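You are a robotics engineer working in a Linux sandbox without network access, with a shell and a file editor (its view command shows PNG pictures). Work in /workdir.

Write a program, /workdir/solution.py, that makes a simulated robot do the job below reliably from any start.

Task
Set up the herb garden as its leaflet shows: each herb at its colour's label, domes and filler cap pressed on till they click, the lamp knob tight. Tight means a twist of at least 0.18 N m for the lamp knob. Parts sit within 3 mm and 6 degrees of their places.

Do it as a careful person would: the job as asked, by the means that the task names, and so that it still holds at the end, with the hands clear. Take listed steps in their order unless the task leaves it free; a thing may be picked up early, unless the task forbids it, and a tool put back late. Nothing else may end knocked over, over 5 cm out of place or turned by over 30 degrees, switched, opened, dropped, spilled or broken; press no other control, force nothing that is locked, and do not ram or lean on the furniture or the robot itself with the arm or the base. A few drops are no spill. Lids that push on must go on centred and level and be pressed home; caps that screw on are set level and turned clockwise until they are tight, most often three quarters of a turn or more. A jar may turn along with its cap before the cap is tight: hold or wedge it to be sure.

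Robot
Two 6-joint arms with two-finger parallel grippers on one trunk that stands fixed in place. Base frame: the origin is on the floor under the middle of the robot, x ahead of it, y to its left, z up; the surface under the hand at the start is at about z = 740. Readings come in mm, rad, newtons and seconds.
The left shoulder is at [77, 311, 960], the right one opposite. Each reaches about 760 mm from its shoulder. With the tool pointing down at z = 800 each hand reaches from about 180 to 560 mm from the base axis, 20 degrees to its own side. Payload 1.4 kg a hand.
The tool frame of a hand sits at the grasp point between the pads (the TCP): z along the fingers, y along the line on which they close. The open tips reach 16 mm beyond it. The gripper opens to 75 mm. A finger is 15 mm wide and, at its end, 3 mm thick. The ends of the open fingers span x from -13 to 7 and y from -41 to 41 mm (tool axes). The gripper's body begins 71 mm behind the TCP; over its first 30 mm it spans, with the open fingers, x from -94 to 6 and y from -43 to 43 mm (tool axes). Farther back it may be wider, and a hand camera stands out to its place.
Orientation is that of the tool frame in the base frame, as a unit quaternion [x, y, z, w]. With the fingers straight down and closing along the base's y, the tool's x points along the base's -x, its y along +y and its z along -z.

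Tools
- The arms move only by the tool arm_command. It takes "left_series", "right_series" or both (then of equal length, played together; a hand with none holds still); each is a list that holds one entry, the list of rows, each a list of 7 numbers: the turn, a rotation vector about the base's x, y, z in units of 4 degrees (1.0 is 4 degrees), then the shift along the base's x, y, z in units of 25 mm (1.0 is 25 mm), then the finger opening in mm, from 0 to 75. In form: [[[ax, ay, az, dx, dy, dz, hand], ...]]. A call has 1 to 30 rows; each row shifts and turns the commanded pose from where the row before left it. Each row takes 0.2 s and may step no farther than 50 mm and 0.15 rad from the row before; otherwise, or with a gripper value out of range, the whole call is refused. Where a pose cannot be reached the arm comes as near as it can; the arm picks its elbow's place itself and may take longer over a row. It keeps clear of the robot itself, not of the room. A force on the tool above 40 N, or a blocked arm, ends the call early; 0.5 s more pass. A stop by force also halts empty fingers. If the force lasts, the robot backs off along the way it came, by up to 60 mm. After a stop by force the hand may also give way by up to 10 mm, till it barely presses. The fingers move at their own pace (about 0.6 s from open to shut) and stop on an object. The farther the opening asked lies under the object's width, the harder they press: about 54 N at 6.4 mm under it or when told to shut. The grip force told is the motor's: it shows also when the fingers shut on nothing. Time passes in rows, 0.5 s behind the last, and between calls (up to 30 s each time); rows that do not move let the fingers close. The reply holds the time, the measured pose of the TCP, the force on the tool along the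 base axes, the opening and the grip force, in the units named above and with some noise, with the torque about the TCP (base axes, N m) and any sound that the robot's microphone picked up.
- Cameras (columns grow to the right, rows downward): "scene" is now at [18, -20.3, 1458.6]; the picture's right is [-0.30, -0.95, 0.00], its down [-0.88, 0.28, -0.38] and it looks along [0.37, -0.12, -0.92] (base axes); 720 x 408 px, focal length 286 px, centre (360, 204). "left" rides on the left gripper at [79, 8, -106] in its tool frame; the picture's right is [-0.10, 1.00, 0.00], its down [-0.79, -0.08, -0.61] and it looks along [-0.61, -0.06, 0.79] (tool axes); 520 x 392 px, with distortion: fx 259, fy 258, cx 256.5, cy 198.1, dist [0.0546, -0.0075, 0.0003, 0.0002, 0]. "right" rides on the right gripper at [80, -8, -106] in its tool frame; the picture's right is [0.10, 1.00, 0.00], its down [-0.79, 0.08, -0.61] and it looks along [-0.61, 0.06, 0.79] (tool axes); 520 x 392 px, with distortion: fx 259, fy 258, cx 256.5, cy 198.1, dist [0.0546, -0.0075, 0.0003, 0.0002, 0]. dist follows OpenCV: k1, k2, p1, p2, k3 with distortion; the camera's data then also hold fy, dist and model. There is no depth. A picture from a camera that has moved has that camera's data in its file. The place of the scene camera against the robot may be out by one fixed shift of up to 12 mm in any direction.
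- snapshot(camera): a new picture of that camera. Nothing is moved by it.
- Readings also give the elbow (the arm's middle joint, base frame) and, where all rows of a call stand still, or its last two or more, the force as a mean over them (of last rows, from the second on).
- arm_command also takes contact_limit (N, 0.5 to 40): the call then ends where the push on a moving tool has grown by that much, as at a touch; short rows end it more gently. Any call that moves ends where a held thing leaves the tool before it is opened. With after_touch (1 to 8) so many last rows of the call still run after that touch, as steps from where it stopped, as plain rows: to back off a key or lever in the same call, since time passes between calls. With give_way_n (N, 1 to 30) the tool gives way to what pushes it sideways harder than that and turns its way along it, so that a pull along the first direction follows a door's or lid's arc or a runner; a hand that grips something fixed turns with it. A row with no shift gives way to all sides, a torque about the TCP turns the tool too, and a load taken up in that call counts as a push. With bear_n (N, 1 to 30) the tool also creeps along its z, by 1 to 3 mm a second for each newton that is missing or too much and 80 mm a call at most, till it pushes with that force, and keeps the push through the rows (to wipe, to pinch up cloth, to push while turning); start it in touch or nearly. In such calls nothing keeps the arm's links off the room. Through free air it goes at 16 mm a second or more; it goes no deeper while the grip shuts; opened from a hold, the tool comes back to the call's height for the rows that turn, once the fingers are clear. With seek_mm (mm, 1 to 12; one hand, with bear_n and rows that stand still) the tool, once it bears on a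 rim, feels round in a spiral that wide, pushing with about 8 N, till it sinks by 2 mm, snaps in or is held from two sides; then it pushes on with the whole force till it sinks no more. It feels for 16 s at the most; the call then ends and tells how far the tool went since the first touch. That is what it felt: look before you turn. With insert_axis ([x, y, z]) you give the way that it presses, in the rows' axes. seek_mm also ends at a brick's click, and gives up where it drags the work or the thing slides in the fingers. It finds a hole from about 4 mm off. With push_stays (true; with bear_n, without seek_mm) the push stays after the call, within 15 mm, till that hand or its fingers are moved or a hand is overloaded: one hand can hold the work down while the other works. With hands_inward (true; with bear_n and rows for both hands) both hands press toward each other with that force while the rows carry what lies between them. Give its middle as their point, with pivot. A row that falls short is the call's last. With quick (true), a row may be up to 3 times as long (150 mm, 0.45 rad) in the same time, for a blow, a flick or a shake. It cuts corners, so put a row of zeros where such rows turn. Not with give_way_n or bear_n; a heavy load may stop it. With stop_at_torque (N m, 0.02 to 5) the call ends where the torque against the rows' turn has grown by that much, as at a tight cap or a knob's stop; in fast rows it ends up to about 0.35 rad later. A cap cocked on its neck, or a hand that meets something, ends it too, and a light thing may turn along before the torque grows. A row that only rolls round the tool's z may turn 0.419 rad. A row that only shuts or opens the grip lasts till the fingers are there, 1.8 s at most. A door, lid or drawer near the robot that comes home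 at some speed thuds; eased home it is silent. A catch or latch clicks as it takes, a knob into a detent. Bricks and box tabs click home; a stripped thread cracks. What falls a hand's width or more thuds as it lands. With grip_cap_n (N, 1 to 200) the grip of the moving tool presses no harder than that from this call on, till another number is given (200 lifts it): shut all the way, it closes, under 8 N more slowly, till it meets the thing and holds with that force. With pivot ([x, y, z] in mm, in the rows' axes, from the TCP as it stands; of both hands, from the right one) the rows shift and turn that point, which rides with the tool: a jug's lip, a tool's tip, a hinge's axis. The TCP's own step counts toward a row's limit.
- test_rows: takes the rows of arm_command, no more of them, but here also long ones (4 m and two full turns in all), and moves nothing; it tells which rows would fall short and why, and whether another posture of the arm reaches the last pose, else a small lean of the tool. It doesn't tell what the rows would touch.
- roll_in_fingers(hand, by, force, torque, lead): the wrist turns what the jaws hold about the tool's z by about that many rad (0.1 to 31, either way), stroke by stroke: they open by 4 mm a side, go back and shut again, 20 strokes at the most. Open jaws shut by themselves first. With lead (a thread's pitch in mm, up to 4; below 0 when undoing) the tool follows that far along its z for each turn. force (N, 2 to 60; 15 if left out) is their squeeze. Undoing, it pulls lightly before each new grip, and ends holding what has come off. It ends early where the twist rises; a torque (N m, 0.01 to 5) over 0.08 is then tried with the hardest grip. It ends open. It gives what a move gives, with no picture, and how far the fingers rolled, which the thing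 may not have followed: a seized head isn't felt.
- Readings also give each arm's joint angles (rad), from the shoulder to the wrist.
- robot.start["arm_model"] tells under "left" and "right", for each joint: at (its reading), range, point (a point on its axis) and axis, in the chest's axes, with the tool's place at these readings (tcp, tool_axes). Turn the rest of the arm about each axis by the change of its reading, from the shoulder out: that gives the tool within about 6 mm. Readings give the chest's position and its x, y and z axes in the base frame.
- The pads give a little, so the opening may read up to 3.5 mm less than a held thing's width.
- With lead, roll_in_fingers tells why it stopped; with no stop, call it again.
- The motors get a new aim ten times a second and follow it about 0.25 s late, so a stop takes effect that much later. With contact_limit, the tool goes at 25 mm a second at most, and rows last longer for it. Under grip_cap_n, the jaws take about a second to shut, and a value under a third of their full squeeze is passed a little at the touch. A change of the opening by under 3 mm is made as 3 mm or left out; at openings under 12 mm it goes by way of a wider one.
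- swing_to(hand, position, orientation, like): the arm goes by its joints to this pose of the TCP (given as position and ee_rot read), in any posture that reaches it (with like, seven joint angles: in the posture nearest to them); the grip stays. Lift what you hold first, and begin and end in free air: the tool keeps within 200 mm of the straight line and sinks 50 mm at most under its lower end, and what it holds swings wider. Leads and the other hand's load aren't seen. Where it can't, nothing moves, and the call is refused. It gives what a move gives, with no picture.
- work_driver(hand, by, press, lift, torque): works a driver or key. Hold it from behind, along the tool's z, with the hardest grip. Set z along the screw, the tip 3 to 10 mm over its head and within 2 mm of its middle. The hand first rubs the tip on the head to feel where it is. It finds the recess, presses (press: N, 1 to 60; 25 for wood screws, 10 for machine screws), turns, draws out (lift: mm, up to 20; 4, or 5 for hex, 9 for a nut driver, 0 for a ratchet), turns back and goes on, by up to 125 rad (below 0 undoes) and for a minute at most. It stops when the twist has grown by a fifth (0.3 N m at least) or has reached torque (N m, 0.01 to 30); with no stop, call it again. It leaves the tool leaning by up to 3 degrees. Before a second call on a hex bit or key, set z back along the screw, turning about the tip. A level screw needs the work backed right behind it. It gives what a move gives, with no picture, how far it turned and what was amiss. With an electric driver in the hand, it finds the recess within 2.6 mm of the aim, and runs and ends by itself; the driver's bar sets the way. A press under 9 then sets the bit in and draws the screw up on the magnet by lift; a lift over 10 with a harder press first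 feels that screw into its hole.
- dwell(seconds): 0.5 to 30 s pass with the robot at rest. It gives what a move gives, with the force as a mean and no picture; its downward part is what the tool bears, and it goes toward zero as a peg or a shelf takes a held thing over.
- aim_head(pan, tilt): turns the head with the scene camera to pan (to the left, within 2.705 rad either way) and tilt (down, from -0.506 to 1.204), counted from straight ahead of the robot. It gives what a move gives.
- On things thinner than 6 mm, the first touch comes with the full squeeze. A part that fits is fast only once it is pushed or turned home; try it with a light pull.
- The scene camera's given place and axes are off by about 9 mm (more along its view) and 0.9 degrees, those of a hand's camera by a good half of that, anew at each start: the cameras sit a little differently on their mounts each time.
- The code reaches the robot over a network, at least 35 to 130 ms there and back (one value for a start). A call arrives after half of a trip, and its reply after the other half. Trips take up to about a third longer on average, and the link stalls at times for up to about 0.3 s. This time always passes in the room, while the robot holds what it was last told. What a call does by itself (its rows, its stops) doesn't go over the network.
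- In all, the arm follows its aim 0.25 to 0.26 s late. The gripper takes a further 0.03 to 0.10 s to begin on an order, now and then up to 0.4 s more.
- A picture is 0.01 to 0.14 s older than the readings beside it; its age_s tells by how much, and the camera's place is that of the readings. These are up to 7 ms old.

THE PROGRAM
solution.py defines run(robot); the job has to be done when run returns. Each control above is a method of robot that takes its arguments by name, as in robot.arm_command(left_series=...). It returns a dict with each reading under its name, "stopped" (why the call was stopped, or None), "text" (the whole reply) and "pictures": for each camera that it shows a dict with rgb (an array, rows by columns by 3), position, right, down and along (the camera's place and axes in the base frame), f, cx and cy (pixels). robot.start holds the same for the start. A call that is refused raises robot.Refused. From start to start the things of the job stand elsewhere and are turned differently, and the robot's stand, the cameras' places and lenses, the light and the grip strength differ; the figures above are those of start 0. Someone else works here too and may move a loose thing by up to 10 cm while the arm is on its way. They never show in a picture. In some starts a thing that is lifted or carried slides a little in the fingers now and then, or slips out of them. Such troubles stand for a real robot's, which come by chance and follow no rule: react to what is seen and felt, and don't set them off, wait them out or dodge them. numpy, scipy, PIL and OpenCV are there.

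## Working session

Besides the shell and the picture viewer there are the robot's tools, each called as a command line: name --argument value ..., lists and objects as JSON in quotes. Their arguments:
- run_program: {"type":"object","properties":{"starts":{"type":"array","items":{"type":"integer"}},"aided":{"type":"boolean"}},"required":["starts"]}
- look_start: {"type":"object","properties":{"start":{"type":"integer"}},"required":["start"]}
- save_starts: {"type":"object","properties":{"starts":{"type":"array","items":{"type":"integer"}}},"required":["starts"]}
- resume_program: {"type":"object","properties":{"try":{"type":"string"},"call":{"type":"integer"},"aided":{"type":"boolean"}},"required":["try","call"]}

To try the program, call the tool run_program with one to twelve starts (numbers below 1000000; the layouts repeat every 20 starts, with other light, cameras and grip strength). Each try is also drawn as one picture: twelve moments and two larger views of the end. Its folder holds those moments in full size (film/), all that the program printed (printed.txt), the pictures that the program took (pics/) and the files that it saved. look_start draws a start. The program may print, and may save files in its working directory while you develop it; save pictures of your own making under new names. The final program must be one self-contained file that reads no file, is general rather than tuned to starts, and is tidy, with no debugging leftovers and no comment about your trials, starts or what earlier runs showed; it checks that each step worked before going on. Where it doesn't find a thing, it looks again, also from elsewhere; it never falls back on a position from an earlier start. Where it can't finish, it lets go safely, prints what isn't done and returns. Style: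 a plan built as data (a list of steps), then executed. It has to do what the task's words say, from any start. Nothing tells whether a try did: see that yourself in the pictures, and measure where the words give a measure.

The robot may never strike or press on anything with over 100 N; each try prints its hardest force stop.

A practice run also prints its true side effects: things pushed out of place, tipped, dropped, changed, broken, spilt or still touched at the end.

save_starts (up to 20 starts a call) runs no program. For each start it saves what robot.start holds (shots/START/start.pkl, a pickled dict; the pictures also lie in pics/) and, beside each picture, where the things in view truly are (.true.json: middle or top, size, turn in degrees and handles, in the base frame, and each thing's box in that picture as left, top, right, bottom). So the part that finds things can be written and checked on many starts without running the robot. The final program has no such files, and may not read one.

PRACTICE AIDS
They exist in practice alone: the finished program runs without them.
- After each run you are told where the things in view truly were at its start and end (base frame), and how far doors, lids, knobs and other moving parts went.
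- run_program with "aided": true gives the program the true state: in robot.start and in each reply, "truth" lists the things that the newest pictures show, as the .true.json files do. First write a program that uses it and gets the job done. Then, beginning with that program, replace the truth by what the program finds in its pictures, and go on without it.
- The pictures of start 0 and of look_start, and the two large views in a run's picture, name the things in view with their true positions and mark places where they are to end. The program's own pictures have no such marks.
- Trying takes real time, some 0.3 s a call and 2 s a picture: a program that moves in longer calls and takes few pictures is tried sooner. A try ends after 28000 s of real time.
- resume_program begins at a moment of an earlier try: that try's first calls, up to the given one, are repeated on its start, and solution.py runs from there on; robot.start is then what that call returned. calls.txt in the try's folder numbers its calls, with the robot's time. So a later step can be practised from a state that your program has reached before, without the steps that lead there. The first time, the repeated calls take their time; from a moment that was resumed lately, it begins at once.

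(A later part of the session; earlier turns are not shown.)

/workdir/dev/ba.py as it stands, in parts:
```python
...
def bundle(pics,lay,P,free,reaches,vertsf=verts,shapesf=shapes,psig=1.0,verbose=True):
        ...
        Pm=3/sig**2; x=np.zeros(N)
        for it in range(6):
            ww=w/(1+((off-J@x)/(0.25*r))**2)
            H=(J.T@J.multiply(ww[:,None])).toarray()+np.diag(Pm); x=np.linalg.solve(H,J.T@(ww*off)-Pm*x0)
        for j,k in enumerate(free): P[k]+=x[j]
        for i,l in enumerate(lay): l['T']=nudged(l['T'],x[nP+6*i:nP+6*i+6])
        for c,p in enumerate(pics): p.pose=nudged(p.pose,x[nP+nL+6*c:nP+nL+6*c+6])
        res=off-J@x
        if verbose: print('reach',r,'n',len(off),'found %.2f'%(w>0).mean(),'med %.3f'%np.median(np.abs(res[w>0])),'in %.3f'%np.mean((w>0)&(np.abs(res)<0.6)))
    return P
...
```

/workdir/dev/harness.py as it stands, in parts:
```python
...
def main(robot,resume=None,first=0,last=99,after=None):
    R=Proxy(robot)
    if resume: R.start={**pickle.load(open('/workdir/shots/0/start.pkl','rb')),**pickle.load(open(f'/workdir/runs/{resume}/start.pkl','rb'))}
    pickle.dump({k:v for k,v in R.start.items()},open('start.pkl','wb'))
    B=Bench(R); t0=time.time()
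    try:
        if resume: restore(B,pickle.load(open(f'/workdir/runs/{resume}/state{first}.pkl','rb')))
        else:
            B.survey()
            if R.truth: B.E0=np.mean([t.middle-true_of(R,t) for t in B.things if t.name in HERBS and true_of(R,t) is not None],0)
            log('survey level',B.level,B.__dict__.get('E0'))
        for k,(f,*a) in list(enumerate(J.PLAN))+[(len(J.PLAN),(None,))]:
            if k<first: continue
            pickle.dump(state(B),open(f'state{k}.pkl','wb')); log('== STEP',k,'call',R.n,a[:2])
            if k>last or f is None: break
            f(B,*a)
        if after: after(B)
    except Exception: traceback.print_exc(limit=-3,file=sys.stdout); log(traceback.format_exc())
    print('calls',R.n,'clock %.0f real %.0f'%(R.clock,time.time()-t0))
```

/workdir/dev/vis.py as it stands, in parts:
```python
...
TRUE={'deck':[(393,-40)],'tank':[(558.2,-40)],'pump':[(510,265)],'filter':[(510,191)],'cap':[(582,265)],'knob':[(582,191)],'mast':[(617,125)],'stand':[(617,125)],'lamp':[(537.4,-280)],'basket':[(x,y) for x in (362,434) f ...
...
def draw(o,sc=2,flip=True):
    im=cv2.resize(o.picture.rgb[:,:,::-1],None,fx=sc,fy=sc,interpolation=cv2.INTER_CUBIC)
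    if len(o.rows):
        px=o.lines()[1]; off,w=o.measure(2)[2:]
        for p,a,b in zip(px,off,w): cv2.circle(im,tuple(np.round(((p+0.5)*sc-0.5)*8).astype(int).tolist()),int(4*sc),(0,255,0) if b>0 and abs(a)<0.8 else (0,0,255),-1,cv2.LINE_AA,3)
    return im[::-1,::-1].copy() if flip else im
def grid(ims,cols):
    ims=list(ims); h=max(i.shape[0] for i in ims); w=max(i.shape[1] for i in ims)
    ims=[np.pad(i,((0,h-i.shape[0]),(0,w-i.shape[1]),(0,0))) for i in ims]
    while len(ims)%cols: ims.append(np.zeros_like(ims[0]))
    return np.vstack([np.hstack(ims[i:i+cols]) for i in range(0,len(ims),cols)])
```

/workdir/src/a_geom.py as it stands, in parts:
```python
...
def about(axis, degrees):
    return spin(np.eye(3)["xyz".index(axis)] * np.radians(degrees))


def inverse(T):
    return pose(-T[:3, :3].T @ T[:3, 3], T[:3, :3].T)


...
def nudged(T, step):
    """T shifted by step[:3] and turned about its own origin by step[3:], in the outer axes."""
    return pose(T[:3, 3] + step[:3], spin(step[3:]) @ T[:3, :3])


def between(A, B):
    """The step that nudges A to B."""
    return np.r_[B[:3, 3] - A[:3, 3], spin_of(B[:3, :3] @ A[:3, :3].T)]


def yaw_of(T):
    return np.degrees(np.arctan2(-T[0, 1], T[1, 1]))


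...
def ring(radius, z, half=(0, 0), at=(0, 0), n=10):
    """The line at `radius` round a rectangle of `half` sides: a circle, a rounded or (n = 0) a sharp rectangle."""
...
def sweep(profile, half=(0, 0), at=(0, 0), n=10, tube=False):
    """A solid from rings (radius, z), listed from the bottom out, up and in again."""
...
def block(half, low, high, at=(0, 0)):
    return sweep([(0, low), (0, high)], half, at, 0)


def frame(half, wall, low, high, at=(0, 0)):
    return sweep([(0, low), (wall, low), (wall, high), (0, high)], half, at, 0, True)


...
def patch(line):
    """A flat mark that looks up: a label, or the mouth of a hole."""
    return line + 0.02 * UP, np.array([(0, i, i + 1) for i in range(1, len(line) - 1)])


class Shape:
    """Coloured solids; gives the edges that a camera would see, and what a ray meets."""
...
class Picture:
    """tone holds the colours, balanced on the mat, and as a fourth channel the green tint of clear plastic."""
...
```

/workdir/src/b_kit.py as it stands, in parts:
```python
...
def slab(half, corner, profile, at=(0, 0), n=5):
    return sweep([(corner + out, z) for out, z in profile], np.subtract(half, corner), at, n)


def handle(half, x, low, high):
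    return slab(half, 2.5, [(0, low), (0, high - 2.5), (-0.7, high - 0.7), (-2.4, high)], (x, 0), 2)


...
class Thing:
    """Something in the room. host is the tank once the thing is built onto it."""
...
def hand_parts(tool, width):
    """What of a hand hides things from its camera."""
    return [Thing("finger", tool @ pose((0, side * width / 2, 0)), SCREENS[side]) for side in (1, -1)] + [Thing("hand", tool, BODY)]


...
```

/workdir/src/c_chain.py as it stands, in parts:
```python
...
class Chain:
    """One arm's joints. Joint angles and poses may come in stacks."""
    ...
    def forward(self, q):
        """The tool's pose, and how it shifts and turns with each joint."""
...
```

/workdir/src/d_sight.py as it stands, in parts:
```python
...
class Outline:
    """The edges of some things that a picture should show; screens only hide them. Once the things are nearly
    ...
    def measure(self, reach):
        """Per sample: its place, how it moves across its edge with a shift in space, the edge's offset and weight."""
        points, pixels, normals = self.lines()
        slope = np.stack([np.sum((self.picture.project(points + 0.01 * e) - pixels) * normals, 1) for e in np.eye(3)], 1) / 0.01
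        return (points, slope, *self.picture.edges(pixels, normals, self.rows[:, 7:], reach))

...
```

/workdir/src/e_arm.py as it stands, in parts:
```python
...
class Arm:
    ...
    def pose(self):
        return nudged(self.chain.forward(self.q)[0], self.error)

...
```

View /workdir/pics/m.png

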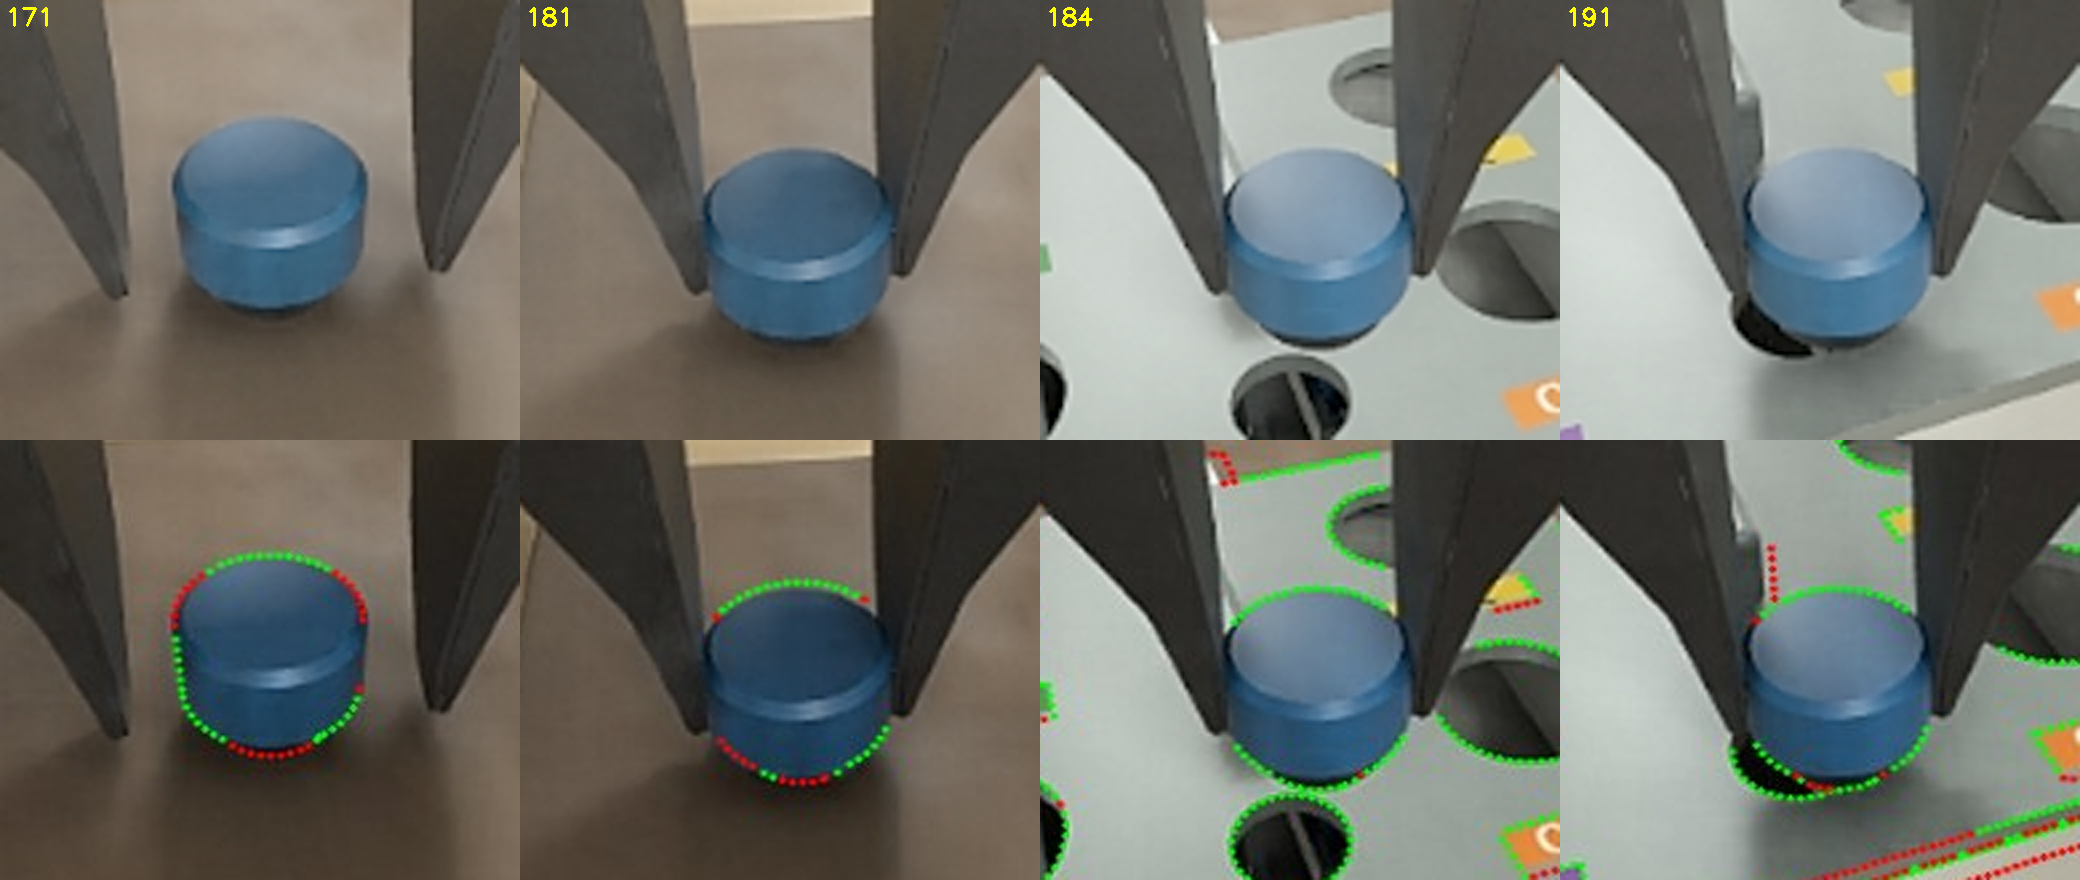

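```bash
cd /workdir/dev; cat > geo2.py <<'E'
from vis import *
import json,os
P0=dict(
 deck_a=68,deck_b=88,deck_r=16,deck_lo=9,deck_hi=12,h_a=18,h_b=6,h_x=6,h_top=29,hole_x1=36,hole_x0=-26,hole_y=52,hole_r=16.6,fill_x=-44,fill_r=10.2,
 lab_x1=4.5,lab_x0=-58,lab_y=52,lab_a=4.5,lab_b=17.5,
 tank_a=68,tank_b=88,tank_r=16,tank_h=59,tank_w=4,tank_f=6,tank_z0=0,
 pp_x=0,pp_y=22,pp_a=15,pp_b=21,pp_w=4,pp_h=15.5, fp_x=0,fp_y=-24,fp_a=17.8,fp_b=7.8,fp_w=3,fp_h=17.4,
 so_x=84.7,so_a=7.3,so_b=12.4,so_w=6.2,so_h=55.5,so_lo=20,
 pump_a=14,pump_b=20,pump_h=31.4,noz_r=4.5,noz_h=44,
 fil_a=17,fil_b=7,fil_h=34,
 bas_r0=11.8,bas_r1=16.9,bas_z1=38.1,bas_R=20.5,bas_z2=45.4,bas_R2=19.5,bas_h=46.4,bas_ri=13.1,
 plug_r0=9.5,plug_r1=12.3,plug_z1=37,plug_r2=12.3,plug_z2=49.4,plug_R=12.4,plug_h=56,
 hold_r=14.6,hold_ri=11.3,hold_h=13.8,
 cap_r0=9.6,cap_z0=6,cap_R=13,cap_z1=18,cap_r1=11,cap_h=20,
 knob_r0=6,knob_z0=4.4,knob_R=12.2,knob_h=16.2,knob_ri=2.6,
 dome_R0=22.5,dome_R=22.5,dome_z1=23,dome_r2=19.5,dome_z2=30,dome_r3=11.6,dome_z3=34,dome_h=35.5,
 mast_a=7,mast_b=12,mast_h=135.4,ten_a=4.8,ten_b=7.9,ten_h=153.7,stud_r=2.8,stud_h=168,
 mh_a=7.8,mh_b=12.9,mh_w=4.1,mh_h=17.4,
 lamp_a=32,lamp_b=75,lamp_r=14,lamp_h=11.3,lh_x=13.7,lh_a=20,lh_b=5.8,lh_h=26.7,arm_b=12.8,arm_h=10.4,col_x=85,col_a=5.4,col_b=8.2,col_w=6.8,col_h=18.2,
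)
if os.path.exists('/workdir/dev/dims.json'): P0.update(json.load(open('/workdir/dev/dims.json')))
def geo(P,herbs=tuple(HERBS)):
    p=type('P',(),P); G={}
    G['deck']=[(GREY,slab((p.deck_a,p.deck_b),p.deck_r,[(0,p.deck_lo),(0,p.deck_hi)])),(GREY,handle((p.h_a,p.h_b),p.h_x,p.deck_hi,p.h_top)),(HOLE,patch(ring(p.fill_r,p.deck_hi,at=(p.fill_x,0))))]
    G['deck']+=[(HOLE,patch(ring(p.hole_r,p.deck_hi,at=(x,y)))) for x in (p.hole_x1,p.hole_x0) for y in (-p.hole_y,p.hole_y)]
    G['deck']+=[(HERBS[h],patch(ring(0,p.deck_hi,(p.lab_a,p.lab_b),at,0))) for h,at in zip(herbs,[(x,y) for x in (p.lab_x1,p.lab_x0) for y in (-p.lab_y,p.lab_y)])]
    G['tank']=[(WHITE,slab((p.tank_a,p.tank_b),p.tank_r,[(0,p.tank_z0),(0,p.tank_h),(-p.tank_w,p.tank_h),(-p.tank_w,p.tank_f)])),(PALE,patch(ring(p.tank_r-p.tank_w,p.tank_f,(p.tank_a-p.tank_r,p.tank_b-p.tank_r),n=5))),
        (GREY,frame((p.pp_a,p.pp_b),p.pp_w,p.tank_f,p.pp_h,(p.pp_x,p.pp_y))),(GREY,frame((p.fp_a,p.fp_b),p.fp_w,p.tank_f,p.fp_h,(p.fp_x,p.fp_y))),
        (WHITE,frame((p.so_a,p.so_b),p.so_w,p.so_lo,p.so_h,(p.so_x,0)))]
    G['pump']=[(BLACK,block((p.pump_a,p.pump_b),0,p.pump_h)),(GREY,sweep([(p.noz_r,p.pump_h),(p.noz_r,p.noz_h)],n=5))]
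    G['filter']=[(FOAM,block((p.fil_a,p.fil_b),0,p.fil_h))]
    G['basket']=[(WHITE,sweep([(p.bas_r0,0),(p.bas_r1,p.bas_z1),(p.bas_R,p.bas_z1),(p.bas_R,p.bas_z2),(p.bas_R2,p.bas_h),(p.bas_ri,p.bas_h),(9.5,3)]))]
    for k,c in HERBS.items(): G[k]=[(SOIL,sweep([(p.plug_r0,0),(p.plug_r1,p.plug_z1),(p.plug_r2,p.plug_z2)])),(c,sweep([(p.plug_R,p.plug_z2),(p.plug_R,p.plug_h)]))]
    G['holder']=[(STEEL,sweep([(p.hold_ri,0),(p.hold_r,0),(p.hold_r,p.hold_h),(p.hold_ri,p.hold_h)],tube=True))]
    G['cap']=[(BLUE,sweep([(p.cap_R,p.cap_z0),(p.cap_R,p.cap_z1),(p.cap_r1,p.cap_h)])),(RUBBER,sweep([(p.cap_r0,0),(p.cap_r0,p.cap_z0)]))]
    G['knob']=[(BLACK,sweep([(p.knob_r0,0),(p.knob_r0,p.knob_z0),(p.knob_R,p.knob_z0),(p.knob_R,p.knob_h)])),((5,5,5),patch(ring(p.knob_ri,p.knob_h,n=5)))]
    G['dome']=[(GLASS,sweep([(p.dome_R0,0),(p.dome_R,p.dome_z1),(p.dome_r2,p.dome_z2),(p.dome_r3,p.dome_z3),(1,p.dome_h)]))]
    G['mast']=[(SHEEN,block((p.mast_a,p.mast_b),0,p.mast_h)),(BLACK,block((p.ten_a,p.ten_b),p.mast_h,p.ten_h)),(STEEL,sweep([(p.stud_r,p.ten_h),(p.stud_r,p.stud_h)],n=4))]
    G['stand']=[(STEEL,frame((p.mh_a,p.mh_b),p.mh_w,0,p.mh_h))]
    c0=p.col_x-p.col_a-p.col_w
    G['lamp']=[(WHITE,slab((p.lamp_a,p.lamp_b),p.lamp_r,[(-1.5,0),(0,1.5),(0,p.lamp_h-1.5),(-1.5,p.lamp_h)])),(GREY,handle((p.lh_a,p.lh_b),p.lh_x,p.lamp_h,p.lh_h)),
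        (WHITE,block(((c0-p.lamp_a)/2,p.arm_b),0,p.arm_h,((c0+p.lamp_a)/2,0))),(WHITE,frame((p.col_a,p.col_b),p.col_w,0,p.col_h,(p.col_x,0)))]
    return G
def verts(P): return {k:np.vstack([s[1][0] for s in v]) for k,v in geo(P).items()}
E
cat > ba2.py <<'E'
from geo2 import *
from e_arm import *
import glob,sys
import scipy.sparse as sp, scipy.sparse.linalg as spl
from scipy.spatial import cKDTree
START=pickle.load(open('/workdir/shots/0/start.pkl','rb'))
TRUE['knob']=[(582,195)]; TRUE['lamp']=[(537,-280)]; TRUE['tank']=[(558,-40)]
_o=Shape.outline; REC=[]
def rec(s,*a):
    r=_o(s,*a); REC.append(r); return r
Shape.outline=rec
class V:  # a pose variable
    def __init__(s,T,sig): s.T=s.T0=T; s.sig=np.array(sig,float)
FIX=[1e-3,1e-5,1e-5]
def load(runs,every=1,keep=None):
    views=[];VS=[]
    def var(T,sig): VS.append(V(T,sig)); return VS[-1]
    for run in runs:
        st=pickle.load(open(f'/workdir/runs/{run}/start.pkl','rb')); S0=pickle.load(open(f'/workdir/runs/{run}/state0.pkl','rb'))
        T0=[T for _,T,_ in S0['things']]
        nom=[min(TRUE[n],key=lambda p:np.hypot(*(T[:2,3]-p))) for n,T,_ in S0['things']]
        off=np.r_[np.median([np.subtract(p,T[:2,3]) for p,T in zip(nom,T0)],0),749-S0['rest']['level']]
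        cur={};gone=set();lastheld=None;ep=0
        for n,f in enumerate(sorted(glob.glob(f'/workdir/runs/{run}/looks/*.pkl'))):
            raw,S,side,truth=pickle.load(open(f,'rb')); a=S['arms'][side=='right']; held=[b['held'] for b in S['arms'] if b['held'] is not None]
            gone|=set(held)
            if held!=lastheld: ep+=1; lastheld=held
            if n%every or (keep and not keep(run,int(f[-8:-4]),S)): continue
            tool=pose(off)@nudged(Chain(st,side).forward(a['q'])[0],a['error'])
            pic=Picture(raw); cam=var(tool@a['mount'],[3,3,3,.02,.02,.02]); items=[]
            for i,(name,T,host) in enumerate(S['things']):
                T=pose(off)@T
                if i in held and i!=a['held']: continue
                if i==a['held']:
                    k=(i,'held',ep)
                    if k not in cur: cur[k]=var(inverse(cam.T)@T,[1.5,1.5,1.5,.01,.01,.01])
                    items.append((name,cur[k],cam)); continue
                if i not in gone:
                    if np.hypot(*(T[:2,3]-nom[i]))>12: continue
                    if i not in cur: cur[i]=var(pose((*nom[i],749)),[.3,.3,1e-3,1e-5,1e-5,.002])
                    items.append((name,cur[i],None)); continue
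                if name=='deck' and host is not None:
                    cur.setdefault('dk',V(pose((0,0,51)),[.2,.2,.3,1e-5,1e-5,.002]))
                    if cur['dk'] not in VS: VS.append(cur['dk'])
                    items.append((name,cur['dk'],cur['tk'])); continue
                if name=='tank':
                    dk=[pose(off)@T2 for n2,T2,h2 in S['things'] if n2=='deck' and h2 is not None]
                    k=(i,ep,bool(dk)); T=(dk or [T])[0]
                    if k not in cur: cur[k]=var(pose((*T[:2,3],749),about('z',yaw_of(T))),[3,3,1e-3,1e-5,1e-5,.02])
                    cur['tk']=cur[k]; items.append((name,cur[k],None)); continue
                if name=='deck' and T[2,3]>760: continue
                k=(i,ep,host is None)
                if k not in cur: cur[k]=var(T if name!='deck' else pose((*T[:2,3],749),about('z',yaw_of(T))),[2,2,*([2,.01,.01] if name!='deck' else FIX),.02])
                items.append((name,cur[k],None))
            views.append(dict(pic=pic,cam=cam,items=items,mount=a['mount'],width=a['width'],herbs=tuple(S['rest']['herbs']),id=(run,f[-8:-4])))
    return views,VS
def outline(v,SH):
    pic=v['pic']; pic.pose=v['cam'].T; sh=SH(v['herbs'])
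    things=[Thing(n,x.T if par is None else par.T@x.T,sh[n]) for n,x,par in v['items']]
    REC.clear(); return Outline(pic,things,hand_parts(pic.pose@inverse(v['mount']),v['width']),True)
def shapes(P):
    return functools.lru_cache(None)(lambda herbs:{k:Shape(s) for k,s in geo(P,herbs).items()})
def bundle(views,VS,P,free,reaches,psig=1.0):
    P=dict(P); nP=len(free); ix={id(v):nP+6*k for k,v in enumerate(VS)}; N=nP+6*len(VS); X0=np.zeros(nP)
    for r in reaches:
        SH=shapes(P); Vt=verts(P); dV={}
        for j,k in enumerate(free):
            V2=verts({**P,k:P[k]+0.01})
            for kind in Vt:
                d=(V2[kind]-Vt[kind])/0.01
                if np.abs(d).max()>1e-6: dV.setdefault(kind,[]).append((j,d))
        I=[];Jc=[];D=[];offs=[];ws=[];kinds=[];base=0
        def add(m,col,val):
            val=val.reshape(len(m),-1); I.append(np.repeat(base+m,val.shape[1])); Jc.append(np.tile(col+np.arange(val.shape[1]),len(m))); D.append(val.ravel())
        for v in views:
            o=outline(v,SH)
            if not len(o.rows): continue
            X,g,off,w=o.measure(r); allm=np.arange(len(X)); six=lambda m,T:np.c_[g[m],np.cross(X[m]-T[:3,3],g[m])]
            add(allm,ix[id(v['cam'])],-six(allm,v['cam'].T))
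            for a,((name,x,par),th) in enumerate(zip(v['items'],o.things)):
                m=np.flatnonzero(o.owner==a)
                if not len(m): continue
                if par is None: add(m,ix[id(x)],six(m,x.T))
                else:
                    add(m,ix[id(par)],six(m,par.T)); add(m,ix[id(x)],six(m,th.pose)@np.kron(np.eye(2),par.T[:3,:3]))
                e,t=REC[a]; e=th.shape.ends[e]; t=t[:,None]; pts=th.shape.points[e[:,0]]*(1-t)+th.shape.points[e[:,1]]*t
                q=cKDTree(pts).query(o.rows[m,1:4])[1]; e=e[q];t=t[q]; gl=g[m]@th.pose[:3,:3]
                for j,d in dV.get(name,[]): add(m,j,np.sum((d[e[:,0]]*(1-t)+d[e[:,1]]*t)*gl,1))
            offs.append(off);ws.append(w);kinds+= [o.things[k].name for k in o.owner]; base+=len(X)
        J=sp.csr_matrix((np.concatenate(D),(np.concatenate(I),np.concatenate(Jc))),(base,N)); off=np.concatenate(offs);w=np.concatenate(ws)
        sig=np.r_[np.full(nP,psig),np.concatenate([v.sig for v in VS])]; x0=np.r_[X0,np.concatenate([between(v.T0,v.T) for v in VS])]
        Pm=5/sig**2; x=np.zeros(N)
        for it in range(6):
            ww=w/(1+((off-J@x)/(0.25*r))**2)
            H=(J.T@J.multiply(ww[:,None]))+sp.diags(Pm); x=spl.spsolve(H.tocsc(),J.T@(ww*off)-Pm*x0)
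        X0=X0+x[:nP]
        for j,k in enumerate(free): P[k]+=x[j]
        for v in VS: v.T=nudged(v.T,x[ix[id(v)]:ix[id(v)]+6])
        res=off-J@x; kinds=np.array(kinds); good=(w>0)&(np.abs(res)<0.7)
        print('reach',r,'n',len(off),'med %.3f'%np.median(np.abs(res[w>0])),'in %.3f'%good.mean(),flush=True)
    print({str(k):(round(float(good[kinds==k].mean()),2),int((kinds==k).sum())) for k in set(kinds)})
    return P
def show(P,Pold=None): print(' '.join('%s=%.1f%s'%(k,v,'*' if Pold and abs(v-Pold[k])>0.4 else '') for k,v in P.items()))
E
cat > t23.py <<'E'
from ba2 import *
views,VS=load(['014_start0','014_start3'],2,lambda run,n,S:n<215); print(len(views),len(VS))
fixed=['tank_z0','noz_h','stud_h','fil_h','so_lo','cap_h','plug_h','h_top']
P=bundle(views,VS,P0,[k for k in P0 if k not in fixed],(4,3,3,2,2,2))
show(P,P0); pickle.dump((P,views,VS),open('/tmp/ba.pkl','wb'))
print([v.T[:3,3] for v in VS if abs(v.T0[2,3]-51)<1e-6])
E
time OMP_NUM_THREADS=1 python t23.py
```

```text
62 169
reach 4 n 82871 med 0.239 in 0.694
reach 3 n 82908 med 0.218 in 0.731
reach 3 n 82926 med 0.216 in 0.737
reach 2 n 82950 med 0.198 in 0.737
reach 2 n 83037 med 0.195 in 0.741
reach 2 n 82970 med 0.196 in 0.749
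{'mast': (0.78, 1834), 'filter': (0.75, 1160), 'lamp': (0.78, 3347), 'pump': (0.69, 1880), 'deck': (0.84, 27564), 'chive': (0.78, 1622), 'stand': (0.59, 1923), 'tank': (0.69, 32293), 'basket': (0.8, 1337), 'thyme': (0.77, 1881), 'basil': (0.69, 39), 'dome': (0.45, 1220), 'holder': (0.77, 3736), 'cap': (0.77, 1150), 'knob': (0.72, 511), 'dill': (0.75, 1473)}
deck_a=68.4 deck_b=88.4 deck_r=16.3 deck_lo=6.5* deck_hi=11.5* h_a=19.1* h_b=4.9* h_x=5.8 h_top=29.0 hole_x1=36.1 hole_x0=-26.3 hole_y=52.1 hole_r=16.6 fill_x=-44.3 fill_r=10.2 lab_x1=5.3* lab_x0=-58.5* lab_y=52.3 lab_a=4.1 lab_b=18.1* tank_a=68.1 tank_b=88.5* tank_r=15.8 tank_h=57.2* tank_w=3.9 tank_f=5.2* tank_z0=0.0 pp_x=0.0 pp_y=22.1 pp_a=15.0 pp_b=21.0 pp_w=3.9 pp_h=15.1* fp_x=0.0 fp_y=-24.2 fp_a=17.8 fp_b=7.9 fp_w=3.1 fp_h=17.0 so_x=84.9 so_a=7.1 so_b=12.5 so_w=6.4 so_h=55.4 so_lo=20.0 pump_a=13.9 pump_b=19.7 pump_h=31.2 noz_r=4.4 noz_h=44.0 fil_a=16.7 fil_b=6.9 fil_h=34.0 bas_r0=12.0 bas_r1=16.9 bas_z1=38.1 bas_R=20.6 bas_z2=45.8* bas_R2=19.5 bas_h=46.0 bas_ri=13.2 plug_r0=9.3 plug_r1=12.3 plug_z1=36.6* plug_r2=12.2 plug_z2=49.6 plug_R=12.2 plug_h=56.0 hold_r=14.5 hold_ri=11.5 hold_h=14.0 cap_r0=9.1* cap_z0=7.2* cap_R=12.9 cap_z1=18.0 cap_r1=11.6* cap_h=20.0 knob_r0=6.3 knob_z0=4.7 knob_R=12.1 knob_h=15.7* knob_ri=3.0 dome_R0=23.3* dome_R=21.9* dome_z1=23.0 dome_r2=18.7* dome_z2=29.3* dome_r3=11.7 dome_z3=33.9 dome_h=35.5 mast_a=6.3* mast_b=11.7 mast_h=136.0* ten_a=4.7 ten_b=7.9 ten_h=153.6 stud_r=3.0 stud_h=168.0 mh_a=7.7 mh_b=12.9 mh_w=4.2 mh_h=17.4 lamp_a=30.6* lamp_b=74.5* lamp_r=13.7 lamp_h=12.1* lh_x=13.2* lh_a=21.0* lh_b=5.1* lh_h=26.8 arm_b=13.3* arm_h=10.8* col_x=85.2 col_a=5.4 col_b=8.2 col_w=7.0 col_h=18.3
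[array([-0.52, -0.26, 50.63])]
real	0m24.705s
user	0m23.661s
sys	0m0.961s
```

```bash
cd /workdir/dev; cat > t24.py <<'E'
from ba2 import *
P,views,VS=pickle.load(open('/tmp/ba.pkl','rb')); SH=shapes(P); ims=[]
for k in sys.argv[1:]:
    run,n=k.split(':'); v=min((v for v in views if run in v['id'][0]),key=lambda v:abs(int(v['id'][1])-int(n)))
    im=draw(outline(v,SH),2); cv2.putText(im,v['id'][1],(5,25),0,0.9,(0,255,255),2); ims.append(im)
cv2.imwrite('/workdir/pics/m.png',grid(ims,2))
E
python t24.py start0:33 start0:103 start0:156 start0:184
```

```text
(no output)
```

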